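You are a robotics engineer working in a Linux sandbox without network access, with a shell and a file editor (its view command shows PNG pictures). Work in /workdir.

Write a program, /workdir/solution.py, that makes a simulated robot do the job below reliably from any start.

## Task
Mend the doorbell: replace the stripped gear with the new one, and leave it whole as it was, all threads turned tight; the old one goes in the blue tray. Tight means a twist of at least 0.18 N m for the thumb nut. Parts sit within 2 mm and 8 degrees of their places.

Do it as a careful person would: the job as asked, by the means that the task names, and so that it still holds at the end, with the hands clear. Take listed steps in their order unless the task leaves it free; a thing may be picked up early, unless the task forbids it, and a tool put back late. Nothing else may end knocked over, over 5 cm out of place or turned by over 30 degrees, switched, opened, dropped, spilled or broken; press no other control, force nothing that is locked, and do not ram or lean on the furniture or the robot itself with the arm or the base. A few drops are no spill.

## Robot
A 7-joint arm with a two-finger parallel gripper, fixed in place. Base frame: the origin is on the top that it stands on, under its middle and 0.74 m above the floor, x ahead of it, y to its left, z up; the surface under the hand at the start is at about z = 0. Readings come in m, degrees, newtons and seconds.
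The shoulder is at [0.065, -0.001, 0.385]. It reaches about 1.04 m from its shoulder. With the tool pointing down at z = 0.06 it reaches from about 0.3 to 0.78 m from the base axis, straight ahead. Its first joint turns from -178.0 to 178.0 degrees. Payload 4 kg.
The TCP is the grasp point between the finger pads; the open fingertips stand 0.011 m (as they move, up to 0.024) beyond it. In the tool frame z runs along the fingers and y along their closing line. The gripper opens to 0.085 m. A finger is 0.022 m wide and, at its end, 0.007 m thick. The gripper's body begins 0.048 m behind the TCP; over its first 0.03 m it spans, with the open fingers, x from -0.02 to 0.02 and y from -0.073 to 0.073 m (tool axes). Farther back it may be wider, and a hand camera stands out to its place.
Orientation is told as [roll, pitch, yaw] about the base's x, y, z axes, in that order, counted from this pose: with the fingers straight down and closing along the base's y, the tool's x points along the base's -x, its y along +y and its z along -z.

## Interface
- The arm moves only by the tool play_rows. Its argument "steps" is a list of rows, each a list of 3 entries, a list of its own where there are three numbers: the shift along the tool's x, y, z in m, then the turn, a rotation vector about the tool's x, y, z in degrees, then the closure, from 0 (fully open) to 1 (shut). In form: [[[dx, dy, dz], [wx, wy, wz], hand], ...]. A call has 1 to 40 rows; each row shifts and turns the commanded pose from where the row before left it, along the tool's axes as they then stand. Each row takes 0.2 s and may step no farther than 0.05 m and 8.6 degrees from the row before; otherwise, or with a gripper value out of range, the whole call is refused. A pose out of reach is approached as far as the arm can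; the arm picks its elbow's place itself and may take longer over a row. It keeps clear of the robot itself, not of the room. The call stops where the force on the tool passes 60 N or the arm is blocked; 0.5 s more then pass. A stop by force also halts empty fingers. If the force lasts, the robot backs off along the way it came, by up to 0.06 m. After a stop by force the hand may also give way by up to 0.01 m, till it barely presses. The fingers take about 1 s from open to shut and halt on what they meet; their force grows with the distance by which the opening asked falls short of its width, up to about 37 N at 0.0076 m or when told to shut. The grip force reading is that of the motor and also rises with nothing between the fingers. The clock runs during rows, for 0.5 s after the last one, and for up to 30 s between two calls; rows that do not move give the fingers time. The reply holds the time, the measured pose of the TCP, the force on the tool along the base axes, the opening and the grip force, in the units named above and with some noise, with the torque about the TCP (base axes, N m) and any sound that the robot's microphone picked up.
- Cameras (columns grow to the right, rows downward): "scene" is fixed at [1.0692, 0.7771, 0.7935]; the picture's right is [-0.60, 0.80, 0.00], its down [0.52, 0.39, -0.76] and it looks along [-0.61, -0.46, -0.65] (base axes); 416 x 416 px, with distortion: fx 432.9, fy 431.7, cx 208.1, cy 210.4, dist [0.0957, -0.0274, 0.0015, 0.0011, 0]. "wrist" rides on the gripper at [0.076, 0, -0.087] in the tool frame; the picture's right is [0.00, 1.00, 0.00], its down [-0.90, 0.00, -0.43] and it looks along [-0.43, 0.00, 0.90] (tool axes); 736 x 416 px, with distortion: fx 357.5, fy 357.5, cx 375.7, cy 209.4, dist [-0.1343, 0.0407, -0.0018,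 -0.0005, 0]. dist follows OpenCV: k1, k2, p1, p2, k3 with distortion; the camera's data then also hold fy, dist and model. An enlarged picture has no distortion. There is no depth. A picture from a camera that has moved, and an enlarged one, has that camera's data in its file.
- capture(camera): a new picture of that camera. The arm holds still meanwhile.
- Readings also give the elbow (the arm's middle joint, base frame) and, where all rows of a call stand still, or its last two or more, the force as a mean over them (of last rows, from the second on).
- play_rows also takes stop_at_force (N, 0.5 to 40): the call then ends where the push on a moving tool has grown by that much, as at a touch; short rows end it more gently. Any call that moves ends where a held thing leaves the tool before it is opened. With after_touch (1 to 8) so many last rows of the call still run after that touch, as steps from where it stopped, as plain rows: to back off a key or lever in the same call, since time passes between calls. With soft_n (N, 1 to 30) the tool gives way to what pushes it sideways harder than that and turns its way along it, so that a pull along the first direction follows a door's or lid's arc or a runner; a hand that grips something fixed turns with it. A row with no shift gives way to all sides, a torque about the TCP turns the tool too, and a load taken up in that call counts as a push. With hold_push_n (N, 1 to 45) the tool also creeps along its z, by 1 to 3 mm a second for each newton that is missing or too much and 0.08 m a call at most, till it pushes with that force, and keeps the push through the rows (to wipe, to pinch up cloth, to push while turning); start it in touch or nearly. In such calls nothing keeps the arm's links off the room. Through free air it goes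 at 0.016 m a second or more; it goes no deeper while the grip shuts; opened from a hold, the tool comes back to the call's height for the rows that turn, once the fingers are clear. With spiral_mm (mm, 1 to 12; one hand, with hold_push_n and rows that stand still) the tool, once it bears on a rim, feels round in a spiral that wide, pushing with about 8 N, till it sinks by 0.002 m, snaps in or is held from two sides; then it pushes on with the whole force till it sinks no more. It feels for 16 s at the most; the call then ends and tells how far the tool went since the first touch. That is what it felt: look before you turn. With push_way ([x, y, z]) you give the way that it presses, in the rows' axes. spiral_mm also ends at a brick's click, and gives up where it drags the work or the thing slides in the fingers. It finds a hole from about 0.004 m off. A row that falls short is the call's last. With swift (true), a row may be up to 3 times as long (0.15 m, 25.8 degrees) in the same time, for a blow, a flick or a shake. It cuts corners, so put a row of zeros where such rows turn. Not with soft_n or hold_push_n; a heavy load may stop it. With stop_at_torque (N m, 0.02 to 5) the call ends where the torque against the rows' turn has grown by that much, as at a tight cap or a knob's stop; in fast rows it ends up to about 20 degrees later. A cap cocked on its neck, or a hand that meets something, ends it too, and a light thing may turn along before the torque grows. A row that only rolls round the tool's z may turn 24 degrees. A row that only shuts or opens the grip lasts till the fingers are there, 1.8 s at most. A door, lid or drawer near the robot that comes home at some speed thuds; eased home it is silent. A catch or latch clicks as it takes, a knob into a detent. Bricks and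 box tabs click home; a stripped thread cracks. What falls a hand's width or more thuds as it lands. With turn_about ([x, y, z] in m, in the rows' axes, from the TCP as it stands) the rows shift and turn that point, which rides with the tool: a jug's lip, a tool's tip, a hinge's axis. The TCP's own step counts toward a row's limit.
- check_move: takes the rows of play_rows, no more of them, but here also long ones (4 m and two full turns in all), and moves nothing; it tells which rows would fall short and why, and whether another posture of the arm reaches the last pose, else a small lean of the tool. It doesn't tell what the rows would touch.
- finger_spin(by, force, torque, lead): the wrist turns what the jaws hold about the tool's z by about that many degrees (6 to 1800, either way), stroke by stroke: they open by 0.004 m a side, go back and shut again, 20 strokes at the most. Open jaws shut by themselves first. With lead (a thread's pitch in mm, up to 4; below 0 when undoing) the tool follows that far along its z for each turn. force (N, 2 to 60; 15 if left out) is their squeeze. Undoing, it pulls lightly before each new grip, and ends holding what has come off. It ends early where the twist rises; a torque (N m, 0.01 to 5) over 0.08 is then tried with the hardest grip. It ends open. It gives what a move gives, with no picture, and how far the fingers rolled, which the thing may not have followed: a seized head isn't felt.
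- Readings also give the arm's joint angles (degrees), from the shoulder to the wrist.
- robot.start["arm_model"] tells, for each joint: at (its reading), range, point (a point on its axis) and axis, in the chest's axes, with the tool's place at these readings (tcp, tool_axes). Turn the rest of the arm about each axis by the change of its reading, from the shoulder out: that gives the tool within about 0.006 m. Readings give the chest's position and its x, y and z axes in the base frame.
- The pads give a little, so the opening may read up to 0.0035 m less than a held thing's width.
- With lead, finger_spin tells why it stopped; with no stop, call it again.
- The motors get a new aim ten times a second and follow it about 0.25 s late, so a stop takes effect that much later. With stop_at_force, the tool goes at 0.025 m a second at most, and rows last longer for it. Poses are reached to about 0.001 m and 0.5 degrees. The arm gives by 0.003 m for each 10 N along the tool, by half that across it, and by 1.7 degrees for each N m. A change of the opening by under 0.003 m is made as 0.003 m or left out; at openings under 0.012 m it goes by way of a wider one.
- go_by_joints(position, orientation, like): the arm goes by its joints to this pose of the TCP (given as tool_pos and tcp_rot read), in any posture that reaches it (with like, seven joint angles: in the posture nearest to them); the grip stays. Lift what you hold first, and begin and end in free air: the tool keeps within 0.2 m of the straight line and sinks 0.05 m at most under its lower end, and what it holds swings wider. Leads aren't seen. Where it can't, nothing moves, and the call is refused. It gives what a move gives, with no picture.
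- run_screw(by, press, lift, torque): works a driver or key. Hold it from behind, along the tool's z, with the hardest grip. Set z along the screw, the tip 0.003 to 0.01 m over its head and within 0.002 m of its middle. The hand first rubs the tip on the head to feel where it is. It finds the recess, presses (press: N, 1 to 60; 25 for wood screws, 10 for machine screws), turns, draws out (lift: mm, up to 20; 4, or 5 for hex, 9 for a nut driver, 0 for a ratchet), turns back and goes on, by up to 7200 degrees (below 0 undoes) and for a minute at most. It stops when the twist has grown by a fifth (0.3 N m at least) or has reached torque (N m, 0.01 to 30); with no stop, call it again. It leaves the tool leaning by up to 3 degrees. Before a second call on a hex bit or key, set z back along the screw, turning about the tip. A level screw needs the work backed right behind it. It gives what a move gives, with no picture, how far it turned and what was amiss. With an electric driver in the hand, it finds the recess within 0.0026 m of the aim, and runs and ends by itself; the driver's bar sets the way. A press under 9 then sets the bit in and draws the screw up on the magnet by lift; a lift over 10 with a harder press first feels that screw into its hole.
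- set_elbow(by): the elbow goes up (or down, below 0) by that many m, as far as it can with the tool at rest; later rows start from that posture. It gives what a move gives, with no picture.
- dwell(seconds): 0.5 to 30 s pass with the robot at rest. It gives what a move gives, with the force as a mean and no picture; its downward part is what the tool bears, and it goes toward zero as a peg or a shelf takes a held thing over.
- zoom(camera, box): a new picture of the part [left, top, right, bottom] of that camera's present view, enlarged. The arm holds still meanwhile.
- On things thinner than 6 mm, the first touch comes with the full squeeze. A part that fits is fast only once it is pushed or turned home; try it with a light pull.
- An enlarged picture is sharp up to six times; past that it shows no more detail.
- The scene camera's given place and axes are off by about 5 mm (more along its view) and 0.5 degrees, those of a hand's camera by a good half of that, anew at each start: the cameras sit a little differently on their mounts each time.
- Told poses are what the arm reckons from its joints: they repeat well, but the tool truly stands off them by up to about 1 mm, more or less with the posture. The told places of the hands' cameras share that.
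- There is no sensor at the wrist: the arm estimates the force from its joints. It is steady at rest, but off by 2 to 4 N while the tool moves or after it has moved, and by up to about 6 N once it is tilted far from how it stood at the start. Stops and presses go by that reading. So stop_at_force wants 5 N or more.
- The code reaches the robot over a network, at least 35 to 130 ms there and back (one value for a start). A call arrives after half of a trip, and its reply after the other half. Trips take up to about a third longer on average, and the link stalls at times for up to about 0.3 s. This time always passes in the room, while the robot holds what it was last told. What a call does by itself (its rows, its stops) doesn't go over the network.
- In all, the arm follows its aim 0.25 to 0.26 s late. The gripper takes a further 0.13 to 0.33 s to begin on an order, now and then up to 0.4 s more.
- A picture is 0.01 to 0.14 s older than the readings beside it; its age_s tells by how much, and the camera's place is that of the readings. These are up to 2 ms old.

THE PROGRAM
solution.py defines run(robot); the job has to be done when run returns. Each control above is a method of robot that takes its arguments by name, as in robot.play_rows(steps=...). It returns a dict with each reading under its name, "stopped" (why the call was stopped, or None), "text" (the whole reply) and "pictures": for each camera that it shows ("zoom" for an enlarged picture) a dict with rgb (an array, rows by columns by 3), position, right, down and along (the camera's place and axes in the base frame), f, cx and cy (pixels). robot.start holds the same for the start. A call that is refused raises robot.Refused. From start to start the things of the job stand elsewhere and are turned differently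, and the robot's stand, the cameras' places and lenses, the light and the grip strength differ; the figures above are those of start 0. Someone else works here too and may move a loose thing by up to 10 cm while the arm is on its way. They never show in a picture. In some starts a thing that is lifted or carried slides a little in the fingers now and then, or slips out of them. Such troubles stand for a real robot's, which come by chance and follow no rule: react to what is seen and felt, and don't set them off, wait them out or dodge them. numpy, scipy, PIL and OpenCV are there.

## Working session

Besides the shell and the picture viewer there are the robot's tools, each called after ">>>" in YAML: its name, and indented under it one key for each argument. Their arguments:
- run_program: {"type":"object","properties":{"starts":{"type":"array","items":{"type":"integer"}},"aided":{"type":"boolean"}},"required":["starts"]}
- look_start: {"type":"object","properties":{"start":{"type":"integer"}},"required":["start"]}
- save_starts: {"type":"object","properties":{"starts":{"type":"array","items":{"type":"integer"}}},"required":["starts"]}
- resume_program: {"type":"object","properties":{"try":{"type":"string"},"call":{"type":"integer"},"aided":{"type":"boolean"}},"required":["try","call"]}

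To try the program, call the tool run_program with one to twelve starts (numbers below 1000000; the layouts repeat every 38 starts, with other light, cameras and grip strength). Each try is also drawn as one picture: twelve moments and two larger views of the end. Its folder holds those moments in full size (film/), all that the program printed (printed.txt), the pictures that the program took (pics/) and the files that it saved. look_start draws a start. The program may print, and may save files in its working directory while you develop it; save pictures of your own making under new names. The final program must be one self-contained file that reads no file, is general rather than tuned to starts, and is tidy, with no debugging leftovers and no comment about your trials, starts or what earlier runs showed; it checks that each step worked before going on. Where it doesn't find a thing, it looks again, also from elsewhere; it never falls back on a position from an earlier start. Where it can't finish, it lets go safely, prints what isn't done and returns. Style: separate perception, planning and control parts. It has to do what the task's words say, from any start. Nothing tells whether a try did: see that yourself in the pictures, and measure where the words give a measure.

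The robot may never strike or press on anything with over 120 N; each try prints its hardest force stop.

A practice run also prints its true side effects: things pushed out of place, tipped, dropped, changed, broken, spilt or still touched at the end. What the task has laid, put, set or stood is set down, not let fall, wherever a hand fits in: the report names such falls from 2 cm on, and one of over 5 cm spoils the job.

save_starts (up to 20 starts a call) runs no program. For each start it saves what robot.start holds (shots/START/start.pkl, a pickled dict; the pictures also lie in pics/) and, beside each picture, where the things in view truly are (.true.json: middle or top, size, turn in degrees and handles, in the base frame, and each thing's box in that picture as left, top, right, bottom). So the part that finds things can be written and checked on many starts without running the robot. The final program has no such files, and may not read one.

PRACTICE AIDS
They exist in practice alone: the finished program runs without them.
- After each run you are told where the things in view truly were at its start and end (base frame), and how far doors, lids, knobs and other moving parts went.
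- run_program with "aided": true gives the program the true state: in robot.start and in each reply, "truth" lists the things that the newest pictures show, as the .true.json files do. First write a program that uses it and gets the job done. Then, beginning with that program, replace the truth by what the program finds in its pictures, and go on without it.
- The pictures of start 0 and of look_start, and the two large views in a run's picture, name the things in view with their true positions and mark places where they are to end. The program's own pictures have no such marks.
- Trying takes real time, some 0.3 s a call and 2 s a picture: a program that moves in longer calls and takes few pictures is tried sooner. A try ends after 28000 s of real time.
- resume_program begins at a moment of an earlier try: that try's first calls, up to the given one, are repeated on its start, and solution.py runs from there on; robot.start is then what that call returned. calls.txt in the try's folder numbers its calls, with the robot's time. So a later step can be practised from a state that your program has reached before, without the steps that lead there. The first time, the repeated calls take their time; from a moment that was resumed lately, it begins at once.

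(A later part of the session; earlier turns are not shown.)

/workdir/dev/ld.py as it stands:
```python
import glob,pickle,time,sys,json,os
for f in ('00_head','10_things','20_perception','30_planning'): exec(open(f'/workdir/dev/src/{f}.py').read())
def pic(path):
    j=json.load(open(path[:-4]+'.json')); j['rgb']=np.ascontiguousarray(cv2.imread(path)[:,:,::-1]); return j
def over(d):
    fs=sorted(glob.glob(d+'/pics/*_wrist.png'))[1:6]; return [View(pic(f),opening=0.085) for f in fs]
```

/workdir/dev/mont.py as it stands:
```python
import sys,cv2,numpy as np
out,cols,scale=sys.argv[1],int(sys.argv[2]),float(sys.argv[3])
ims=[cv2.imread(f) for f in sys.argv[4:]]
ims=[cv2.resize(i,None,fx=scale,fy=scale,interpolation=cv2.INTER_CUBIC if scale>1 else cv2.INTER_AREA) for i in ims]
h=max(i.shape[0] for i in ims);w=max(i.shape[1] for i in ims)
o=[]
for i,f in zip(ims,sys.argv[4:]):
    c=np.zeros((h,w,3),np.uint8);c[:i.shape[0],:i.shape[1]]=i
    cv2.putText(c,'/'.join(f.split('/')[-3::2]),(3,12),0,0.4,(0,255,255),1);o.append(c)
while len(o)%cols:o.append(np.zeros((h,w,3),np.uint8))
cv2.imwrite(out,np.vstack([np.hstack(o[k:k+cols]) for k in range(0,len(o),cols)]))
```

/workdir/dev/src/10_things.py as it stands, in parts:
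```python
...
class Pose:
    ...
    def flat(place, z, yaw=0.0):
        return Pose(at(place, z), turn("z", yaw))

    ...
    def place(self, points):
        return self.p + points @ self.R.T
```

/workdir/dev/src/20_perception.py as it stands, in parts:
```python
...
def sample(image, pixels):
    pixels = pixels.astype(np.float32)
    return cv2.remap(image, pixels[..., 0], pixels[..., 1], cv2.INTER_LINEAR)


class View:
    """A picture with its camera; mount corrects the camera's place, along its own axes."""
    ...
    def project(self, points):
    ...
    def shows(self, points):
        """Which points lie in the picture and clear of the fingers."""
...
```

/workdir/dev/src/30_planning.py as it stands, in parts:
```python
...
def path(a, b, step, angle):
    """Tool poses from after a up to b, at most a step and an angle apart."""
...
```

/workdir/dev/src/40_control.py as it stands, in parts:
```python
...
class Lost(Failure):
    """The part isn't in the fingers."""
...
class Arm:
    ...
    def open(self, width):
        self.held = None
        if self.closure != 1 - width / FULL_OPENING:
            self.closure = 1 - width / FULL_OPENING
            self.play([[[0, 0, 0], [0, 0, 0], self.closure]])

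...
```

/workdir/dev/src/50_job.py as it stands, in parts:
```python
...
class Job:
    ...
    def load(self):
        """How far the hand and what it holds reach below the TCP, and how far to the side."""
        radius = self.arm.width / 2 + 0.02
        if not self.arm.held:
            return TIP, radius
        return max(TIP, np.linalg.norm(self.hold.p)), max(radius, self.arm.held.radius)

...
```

>>> run_program:
  starts: [9,10,11,12,14,16,17,18,19,21,22,23]
  aided: true

```text
start 9: the program ran to its end; ended at 429 s after 250 calls; force stops 0; side effects: db old on the floor; db old was dropped, not set down; picture: runs/022_start9/film.png
truly, at the start (base frame, m): new gear middle [0.546, -0.175, 0.004], turned -46.0 degrees; brass gong middle [0.53, -0.021, 0.059], turned 135.0 degrees; thumb nut middle [0.53, -0.021, 0.094], turned 135.0 degrees; scrap top [0.354, 0.127, 0.004], turned 131.0 degrees; leaflet middle [0.336, -0.222, 0.133], turned 143.0 degrees
truly, at the end (base frame, m): new gear middle [0.595, -0.164, 0.004], turned -40.0 degrees; steel pinion middle [0.615, 0.074, 0.012], turned 135.0 degrees; red striker middle [0.569, 0.127, 0.005], turned -166.0 degrees; brass gong middle [0.749, -0.156, 0.023], turned 124.0 degrees; thumb nut middle [0.643, -0.051, 0.012], turned 128.0 degrees; scrap top [0.354, 0.127, 0.004], turned 131.0 degrees; leaflet middle [0.336, -0.222, 0.133], turned 143.0 degrees; orbital sander cord middle [0.946, -0.454, 0.009]
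REAL nut (0, 0, 41, 115); F gear (-740, 180, 184, 277); pinion the arm didn't get through: None; striker the arm didn't get through: None; new gear the arm didn't get through: None; F gong (0, 0, 119, 256);

start 10: the program ran to its end; ended at 540 s after 327 calls; force stops 0; side effects: db nut on the floor; picture: runs/022_start10/film.png
truly, at the start (base frame, m): new gear middle [0.687, -0.348, 0.004], turned -108.0 degrees; brass gong middle [0.566, -0.127, 0.059], turned 135.0 degrees; thumb nut middle [0.566, -0.127, 0.094], turned 135.0 degrees; scrap top [0.389, 0.021, 0.004], turned 131.0 degrees; leaflet middle [0.292, -0.223, 0.133], turned 118.0 degrees; blue tray middle [0.389, 0.021, 0.013], turned 131.0 degrees
truly, at the end (base frame, m): new gear middle [0.679, -0.179, 0.004], turned -108.0 degrees; steel pinion middle [0.598, -0.196, 0.031], turned 131.0 degrees; red striker middle [0.641, -0.055, 0.015], turned -123.0 degrees; brass gong middle [0.566, -0.128, 0.059], turned 124.0 degrees; stripped gear middle [0.645, -0.117, 0.023], turned 156.0 degrees; scrap top [0.389, 0.021, 0.004], turned 131.0 degrees; blue tray middle [0.389, 0.021, 0.013], turned 131.0 degrees; leaflet middle [0.292, -0.223, 0.133], turned 118.0 degrees
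N gear (19, 0, 10, 81); N pinion (19, 0, 1, 75); N nut (-750, 133, 260, 332); N striker (-1, 15, 54, 106); N gear (0, 0, 1, 126); N gong (36, 0, 47, 2);

start 11: the program ran to its end; ended at 233 s after 114 calls; force stops 0; side effects: none; picture: runs/022_start11/film.png
truly, at the start (base frame, m): new gear middle [0.629, 0.358, 0.004], turned -5.0 degrees; brass gong middle [0.49, 0.41, 0.059], turned -180.0 degrees; thumb nut middle [0.49, 0.41, 0.094], turned -180.0 degrees; scrap top [0.26, 0.39, 0.004], turned 176.0 degrees; blue tray middle [0.26, 0.39, 0.013], turned 176.0 degrees; maple block middle [-0.044, 0.465, 0.01], turned -90.0 degrees; walnut strip middle [-0.036, 0.31, 0.01], turned -89.0 degrees; maple block middle [-0.116, 0.465, 0.01], turned -89.0 degrees; walnut strip middle [-0.089, 0.31, 0.01], turned -89.0 degrees; walnut strip middle [-0.142, 0.31, 0.01], turned -89.0 degrees
truly, at the end (base frame, m): new gear middle [0.629, 0.358, 0.004], turned -5.0 degrees; steel pinion middle [0.49, 0.41, 0.039], turned 179.0 degrees; red striker middle [0.358, 0.528, 0.005], turned -90.0 degrees; brass gong middle [0.5, 0.252, 0.023], turned -180.0 degrees; thumb nut middle [0.481, 0.536, 0.012], turned -97.0 degrees; stripped gear middle [0.518, 0.41, 0.031], turned -177.0 degrees; scrap top [0.26, 0.39, 0.004], turned 176.0 degrees; blue tray middle [0.26, 0.39, 0.013], turned 176.0 degrees; leaflet middle [0.465, 0.074, 0.133], turned 178.0 degrees
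't get through: {self.reply['stopped']}")
<run_path>.Blocked: the arm didn't get through: stopped in row 2: the arm was blocked (hand on something outside); the commanded pose is now the measured one

start 12: the program ran to its end; ended at 516 s after 298 calls; force stops 0; side effects: db old was dropped, not set down; picture: runs/022_start12/film.png
truly, at the start (base frame, m): new gear middle [0.741, -0.309, 0.004], turned 134.0 degrees; brass gong middle [0.601, -0.163, 0.059], turned 135.0 degrees; thumb nut middle [0.601, -0.163, 0.094], turned 135.0 degrees; scrap top [0.424, -0.014, 0.004], turned 131.0 degrees; leaflet middle [0.392, -0.272, 0.133], turned 136.0 degrees; blue tray middle [0.424, -0.014, 0.013], turned 131.0 degrees
truly, at the end (base frame, m): new gear middle [0.716, -0.065, 0.004], turned -43.0 degrees; steel pinion middle [0.735, -0.132, 0.012], turned 135.0 degrees; red striker middle [0.552, -0.248, 0.016], turned -92.0 degrees; brass gong middle [0.576, -0.039, 0.033], turned 133.0 degrees; thumb nut middle [0.747, -0.162, 0.011], turned -147.0 degrees; stripped gear middle [0.503, -0.08, 0.004], turned -96.0 degrees; scrap top [0.424, -0.014, 0.004], turned 131.0 degrees; blue tray middle [0.424, -0.014, 0.013], turned 131.0 degrees; leaflet middle [0.392, -0.272, 0.133], turned 136.0 degrees
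REAL gear (0, 0, 95, 129); pinion the arm didn't get through: stopped in row 1: the held thing left the tool; the commanded pose is now the measured one; N nut (-11, 133, 127, 146); N striker (-2, 19, 85, 97); N gear (0, 0, 86, 152); N gong (-4, 12, 32, 128);

start 14: the program ran to its end; ended at 227 s after 113 calls; force stops 0; side effects: none; picture: runs/022_start14/film.png
truly, at the start (base frame, m): new gear middle [0.729, -0.137, 0.004], turned -159.0 degrees; brass gong middle [0.53, -0.021, 0.059], turned 135.0 degrees; thumb nut middle [0.53, -0.021, 0.094], turned 135.0 degrees; scrap top [0.354, 0.127, 0.004], turned 131.0 degrees; leaflet middle [0.384, -0.169, 0.133], turned 137.0 degrees
truly, at the end (base frame, m): new gear middle [0.729, -0.137, 0.004], turned -159.0 degrees; steel pinion middle [0.53, -0.021, 0.039], turned 136.0 degrees; red striker middle [0.509, 0.156, 0.005], turned -135.0 degrees; brass gong middle [0.708, -0.043, 0.023], turned 135.0 degrees; thumb nut middle [0.607, 0.082, 0.012], turned -147.0 degrees; stripped gear middle [0.55, -0.041, 0.031], turned 135.0 degrees; scrap top [0.354, 0.127, 0.004], turned 131.0 degrees; leaflet middle [0.384, -0.169, 0.133], turned 137.0 degrees; blue tray middle [0.354, 0.127, 0.013], turned 131.0 degrees
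't get through: {self.reply['stopped']}")
<run_path>.Blocked: the arm didn't get through: stopped in row 2: the arm was blocked (hand on something outside); the commanded pose is now the measured one

start 16: the program ran to its end; ended at 556 s after 304 calls; force stops 0; side effects: db old on the floor; db old was dropped, not set down; picture: runs/022_start16/film.png
truly, at the start (base frame, m): new gear middle [0.628, -0.27, 0.004], turned -113.0 degrees; brass gong middle [0.566, -0.127, 0.059], turned 135.0 degrees; thumb nut middle [0.566, -0.127, 0.094], turned 135.0 degrees; scrap top [0.389, 0.021, 0.004], turned 131.0 degrees; blue tray middle [0.389, 0.021, 0.013], turned 131.0 degrees
truly, at the end (base frame, m): new gear middle [0.762, -0.204, 0.004], turned 127.0 degrees; steel pinion middle [0.474, -0.199, 0.012], turned -138.0 degrees; red striker middle [0.601, -0.024, 0.016], turned 37.0 degrees; brass gong middle [0.751, -0.127, 0.023], turned 132.0 degrees; thumb nut middle [0.576, -0.088, 0.036], turned -174.0 degrees; scrap top [0.389, 0.021, 0.004], turned 131.0 degrees; blue tray middle [0.389, 0.021, 0.013], turned 131.0 degrees; leaflet middle [0.327, -0.317, 0.133], turned 122.0 degrees
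F gear (-750, 90, 2015, 2100); F pinion (0, 0, 79, 116); F nut (24, 0, 51, 41); F striker (-1, 17, 105, 109); new gear the arm didn't get through: None; gong the arm didn't get through: None;

start 17: the program ran to its end; ended at 487 s after 282 calls; force stops 0; side effects: db old on the floor; db gong on the floor; db old was dropped, not set down; picture: runs/022_start17/film.png
truly, at the start (base frame, m): new gear middle [0.761, 0.352, 0.004], turned 36.0 degrees; brass gong middle [0.59, 0.41, 0.059], turned -180.0 degrees; thumb nut middle [0.59, 0.41, 0.094], turned -180.0 degrees; scrap top [0.36, 0.39, 0.004], turned 176.0 degrees; leaflet middle [0.496, 0.121, 0.133], turned 159.0 degrees; blue tray middle [0.36, 0.39, 0.013], turned 176.0 degrees
truly, at the end (base frame, m): new gear middle [0.773, 0.459, 0.004], turned 124.0 degrees; steel pinion middle [0.466, 0.367, 0.012], turned -180.0 degrees; red striker middle [0.67, 0.287, 0.005], turned -161.0 degrees; brass gong middle [-0.035, 0.81, -0.714], turned 120.0 degrees; thumb nut middle [0.547, 0.216, 0.011], turned 41.0 degrees; scrap top [0.36, 0.39, 0.004], turned 176.0 degrees; blue tray middle [0.36, 0.39, 0.013], turned 176.0 degrees; leaflet middle [0.496, 0.121, 0.133], turned 159.0 degrees
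F gear (-740, 0, 334, 362); pinion the arm didn't get through: None; thumb nut the arm didn't get through: None; striker the arm didn't get through: None; new gear the arm didn't get through: None; F gong (-770, 150, 712, 742);

start 18: the program ran to its end; ended at 547 s after 329 calls; force stops 0; side effects: db old was dropped, not set down; picture: runs/022_start18/film.png
truly, at the start (base frame, m): new gear middle [0.588, -0.095, 0.004], turned 132.0 degrees; brass gong middle [0.495, -0.127, 0.059], turned 135.0 degrees; thumb nut middle [0.495, -0.127, 0.094], turned 135.0 degrees; scrap top [0.318, 0.021, 0.004], turned 131.0 degrees; blue tray middle [0.318, 0.021, 0.013], turned 131.0 degrees; leaflet middle [0.354, -0.361, 0.133], turned 127.0 degrees
truly, at the end (base frame, m): new gear middle [0.588, -0.095, 0.004], turned 132.0 degrees; steel pinion middle [0.552, -0.034, 0.012], turned 87.0 degrees; red striker middle [0.577, -0.207, 0.008], turned -125.0 degrees; brass gong middle [0.494, 0.062, 0.023], turned 144.0 degrees; thumb nut middle [0.6, -0.239, 0.012], turned -157.0 degrees; stripped gear middle [0.538, -0.128, 0.028], turned -10.0 degrees; scrap top [0.318, 0.021, 0.004], turned 131.0 degrees; blue tray middle [0.318, 0.021, 0.013], turned 131.0 degrees; maple block middle [0.156, 0.289, 0.01], turned -135.0 degrees; leaflet middle [0.354, -0.361, 0.133], turned 127.0 degrees
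N gear (24, 180, 39, 44); N pinion (0, 0, 1, 99); N nut (0, 0, 94, 135); N striker (0, 167, 98, 115); new gear the new gear couldn't be brought within reach; N gong (0, 0, 123, 189);

start 19: the program ran to its end; ended at 593 s after 354 calls; force stops 0; side effects: db old was dropped, not set down; picture: runs/022_start19/film.png
truly, at the start (base frame, m): new gear middle [0.768, -0.128, 0.004], turned 38.0 degrees; brass gong middle [0.636, -0.127, 0.059], turned 135.0 degrees; thumb nut middle [0.636, -0.127, 0.094], turned 135.0 degrees; scrap top [0.46, 0.021, 0.004], turned 131.0 degrees; leaflet middle [0.435, -0.284, 0.133], turned 135.0 degrees; blue tray middle [0.46, 0.021, 0.013], turned 131.0 degrees
truly, at the end (base frame, m): new gear middle [0.688, -0.069, 0.016], turned -4.0 degrees; steel pinion middle [0.503, -0.058, 0.012], turned 134.0 degrees; red striker middle [0.614, -0.241, 0.016], turned 18.0 degrees; brass gong middle [0.628, -0.011, 0.034], turned 156.0 degrees; thumb nut middle [0.65, -0.106, 0.036], turned -107.0 degrees; stripped gear middle [0.559, -0.011, 0.004], turned -51.0 degrees; scrap top [0.456, 0.023, 0.004], turned 131.0 degrees; blue tray middle [0.456, 0.023, 0.013], turned 131.0 degrees; leaflet middle [0.435, -0.284, 0.133], turned 135.0 degrees
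N gear (0, 180, 126, 133); N pinion (0, 0, 46, 150); N nut (24, 0, 2, 25); N striker (-2, 17, 106, 117); N gear (-6, 52, 30, 77); N gong (-4, 12, 49, 115);

start 21: the program ran to its end; ended at 498 s after 310 calls; force stops 0; side effects: none; picture: runs/022_start21/film.png
truly, at the start (base frame, m): new gear middle [0.78, -0.009, 0.004], turned 65.0 degrees; brass gong middle [0.495, 0.085, 0.059], turned 135.0 degrees; thumb nut middle [0.495, 0.085, 0.094], turned 135.0 degrees; scrap top [0.318, 0.233, 0.004], turned 131.0 degrees; leaflet middle [0.354, -0.06, 0.133], turned 138.0 degrees
truly, at the end (base frame, m): 
N gear (0, 0, 2, 167); N pinion (0, 180, 79, 141); N nut (0, 0, 1, 117); striker the striker couldn't be picked up; REAL gear None; N gong (9, 33, 61, 33);

start 22: the program ran to its end; ended at 532 s after 305 calls; force stops 0; side effects: db gong on the floor; db old was dropped, not set down; db striker was dropped, not set down; db pinion was dropped, not set down; db gong was dropped, not set down; picture: runs/022_start22/film.png
truly, at the start (base frame, m): new gear middle [0.761, -0.103, 0.004], turned -87.0 degrees; brass gong middle [0.566, 0.014, 0.059], turned 135.0 degrees; thumb nut middle [0.566, 0.014, 0.094], turned 135.0 degrees; scrap top [0.389, 0.163, 0.004], turned 131.0 degrees; leaflet middle [0.493, -0.193, 0.133], turned 138.0 degrees; blue tray middle [0.389, 0.163, 0.013], turned 131.0 degrees
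truly, at the end (base frame, m): 
F gear (0, 0, 77, 94); F pinion (0, 0, 196, 239); F nut (13, 133, 19, 39); striker the arm didn't get through: None; new gear the new gear couldn't be picked up; F gong (-762, 150, 755, 775);

start 23: the program ran to its end; ended at 535 s after 325 calls; force stops 0; side effects: none; picture: runs/022_start23/film.png
truly, at the start (base frame, m): new gear middle [0.786, -0.151, 0.004], turned 26.0 degrees; brass gong middle [0.636, -0.127, 0.059], turned 135.0 degrees; thumb nut middle [0.636, -0.127, 0.094], turned 135.0 degrees; scrap top [0.46, 0.021, 0.004], turned 131.0 degrees; blue tray middle [0.46, 0.021, 0.013], turned 131.0 degrees; leaflet middle [0.489, -0.291, 0.133], turned 134.0 degrees
truly, at the end (base frame, m): new gear middle [0.588, -0.028, 0.004], turned 25.0 degrees; steel pinion middle [0.538, -0.045, 0.016], turned -20.0 degrees; red striker middle [0.733, -0.295, 0.005], turned -39.0 degrees; brass gong middle [0.636, -0.148, 0.07], turned 128.0 degrees; thumb nut middle [0.704, -0.039, 0.013], turned 143.0 degrees; stripped gear middle [0.555, -0.008, 0.004], turned 126.0 degrees; scrap top [0.46, 0.021, 0.004], turned 131.0 degrees; leaflet middle [0.489, -0.291, 0.133], turned 134.0 degrees; blue tray middle [0.46, 0.021, 0.013], turned 131.0 degrees
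N gear (0, 0, 1, 140); N pinion (-10, 70, 80, 128); N nut (-1, 90, 53, 111); N striker (0, 0, 181, 194); N gear (0, 0, 1, 110); N gong (16, 31, 55, 21);
```

```bash
cd /workdir
for s in 11 14; do tail -4 runs/022_start$s/calls.txt | tr '\n' ';'; ls runs/022_start$s/film | tail -3 | tr '\n' ' '; ls runs/022_start$s/pics | tail -4 | tr '\n' ' '; echo; done; python dev/mont.py dev/a.png 2 0.8 $(for s in 11 14; do ls runs/022_start$s/pics/*.png | tail -2; done)
```

```text
111 228.6 s play_rows;112 228.7 s zoom;113 231.2 s play_rows;114 232.7 s play_rows;09_173s.png 10_195s.png 11_233s.png 137_zoom.json 137_zoom.png 141_zoom.json 141_zoom.png 
110 221.9 s play_rows;111 222.0 s zoom;112 225.8 s play_rows;113 227.4 s play_rows;09_169s.png 10_203s.png 11_227s.png 136_zoom.json 136_zoom.png 140_zoom.json 140_zoom.png 
```

View /workdir/dev/a.png

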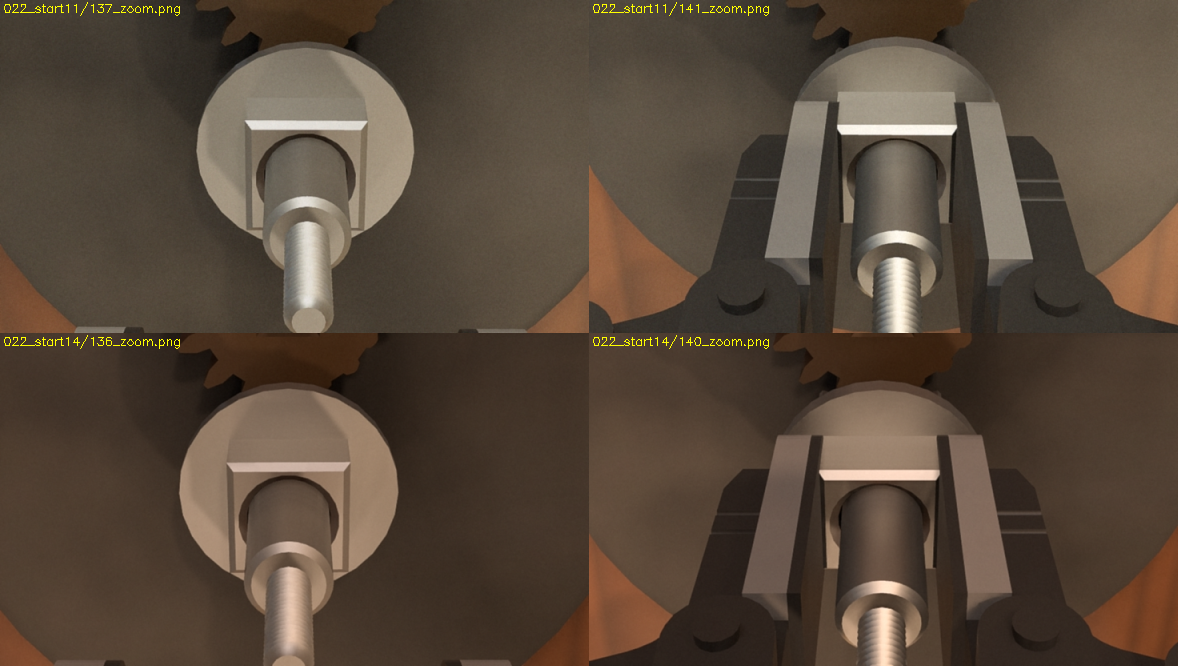

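```bash
cd /workdir && for s in 18 21; do ls runs/022_start$s/pics/*.png | wc -l; ls runs/022_start$s/pics/*.png | tail -48 | sed 's/.*\///; s/_zoom.png/z/; s/_wrist.png/w/' | tr '\n' ' '; echo; done
```

```text
91
220w 223z 225z 227z 230z 233w 235w 237w 239w 241w 243z 246z 248z 253z 261w 263w 265w 267w 269w 271z 273z 275z 279z 285z 293w 295w 297w 299w 301w 303z 305z 307z 311z 313z 319z 325z 333z 341z 349z 353z 360w 362w 364w 366w 369w 371z 373z 375z 
82
191z 193z 195z 199z 204z 212w 214w 216w 218w 220w 222z 224z 227z 230z 234z 242w 244w 246w 248w 250w 252z 254z 257z 260z 268z 275z 282z 290z 292z 296z 299z 306z 310z 316w 318w 320w 323w 325w 328z 332z 340w 342w 344w 346w 348w 350z 352z 354z 
```

```bash
cd /workdir && python dev/mont.py dev/a.png 3 0.55 runs/022_start18/pics/{313,319,325}_zoom.png runs/022_start21/pics/{260,268,275}_zoom.png; sed -n '262,275p' runs/022_start18/calls.txt | tr '\n' ';'
```

```text
262 446.1 s play_rows;263 446.2 s zoom;264 449.8 s play_rows;265 449.9 s zoom;266 453.4 s play_rows;267 454.8 s play_rows;268 454.9 s zoom;269 456.2 s play_rows;270 456.3 s zoom;271 457.6 s play_rows;272 463.1 s play_rows;273 464.3 s play_rows;274 465.3 s play_rows;275 466.2 s play_rows;
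```

View /workdir/dev/a.png

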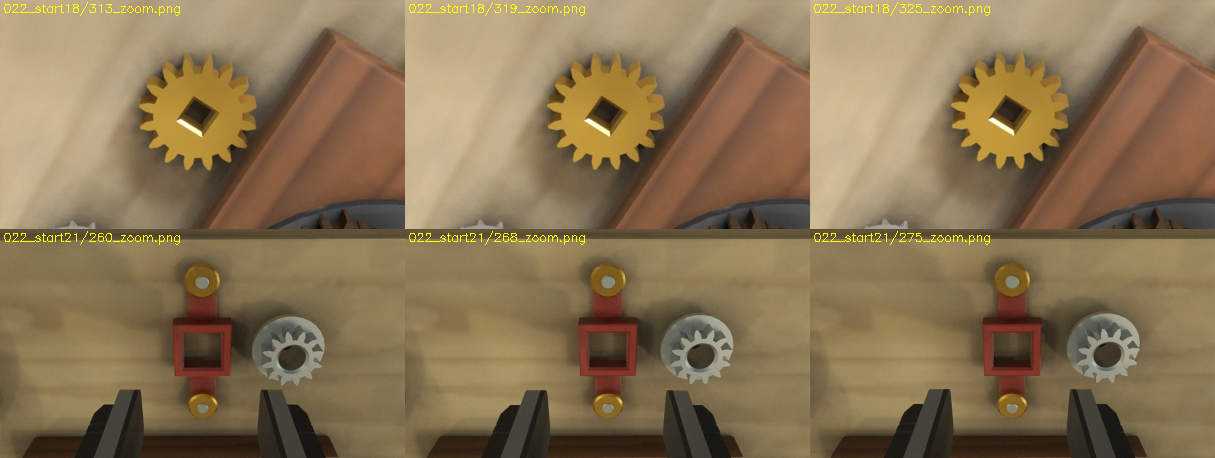

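```bash
cd /workdir
cat > dev/t_tmp.py <<'E'
import sys; sys.path.insert(0,'dev')
from ld import *
d=pickle.load(open('runs/022_start19/drop_2.pkl','rb')); B=Pose.flat(d['bell'],0,135)
out=[]
for z in (0.02,0.024):
    s=0.0005; u,v=np.meshgrid(np.arange(-240,240)*s,-np.arange(-170,170)*s); P=B.place(np.dstack([u,v,0*u+z])); acc=[]
    for p in d['wide']:
        V=View(p,d['mount'],0.085); im=sample(V.rgb,V.project(P)).astype(float); im[~V.shows(P)]=np.nan; acc.append(im)
    im=np.nan_to_num(np.nanmean(acc,0)).astype(np.uint8)[:,:,::-1].copy()
    for k in range(0,480,40): im[:6,k]=(0,0,255); im[-6:,k]=(0,0,255)
    for k in range(10,340,40): im[k,:6]=(0,0,255); im[k,-6:]=(0,0,255)
    out.append(im)
w=[cv2.resize(p['rgb'][:,:,::-1],(480,271)) for p in d['wide'][1:3]]
cv2.imwrite('dev/a.png',np.vstack([np.hstack(out),np.hstack(w)]))
s=pickle.load(open('shots/0/start.pkl','rb'))['arm_model']
for j in (s['joints'] if 'joints' in s else s): print(j)
E
python dev/t_tmp.py 2>&1 | grep -v Warn | cut -c1-200
```

```text
at
range
point
axis
slides
tcp
tool_axes
```

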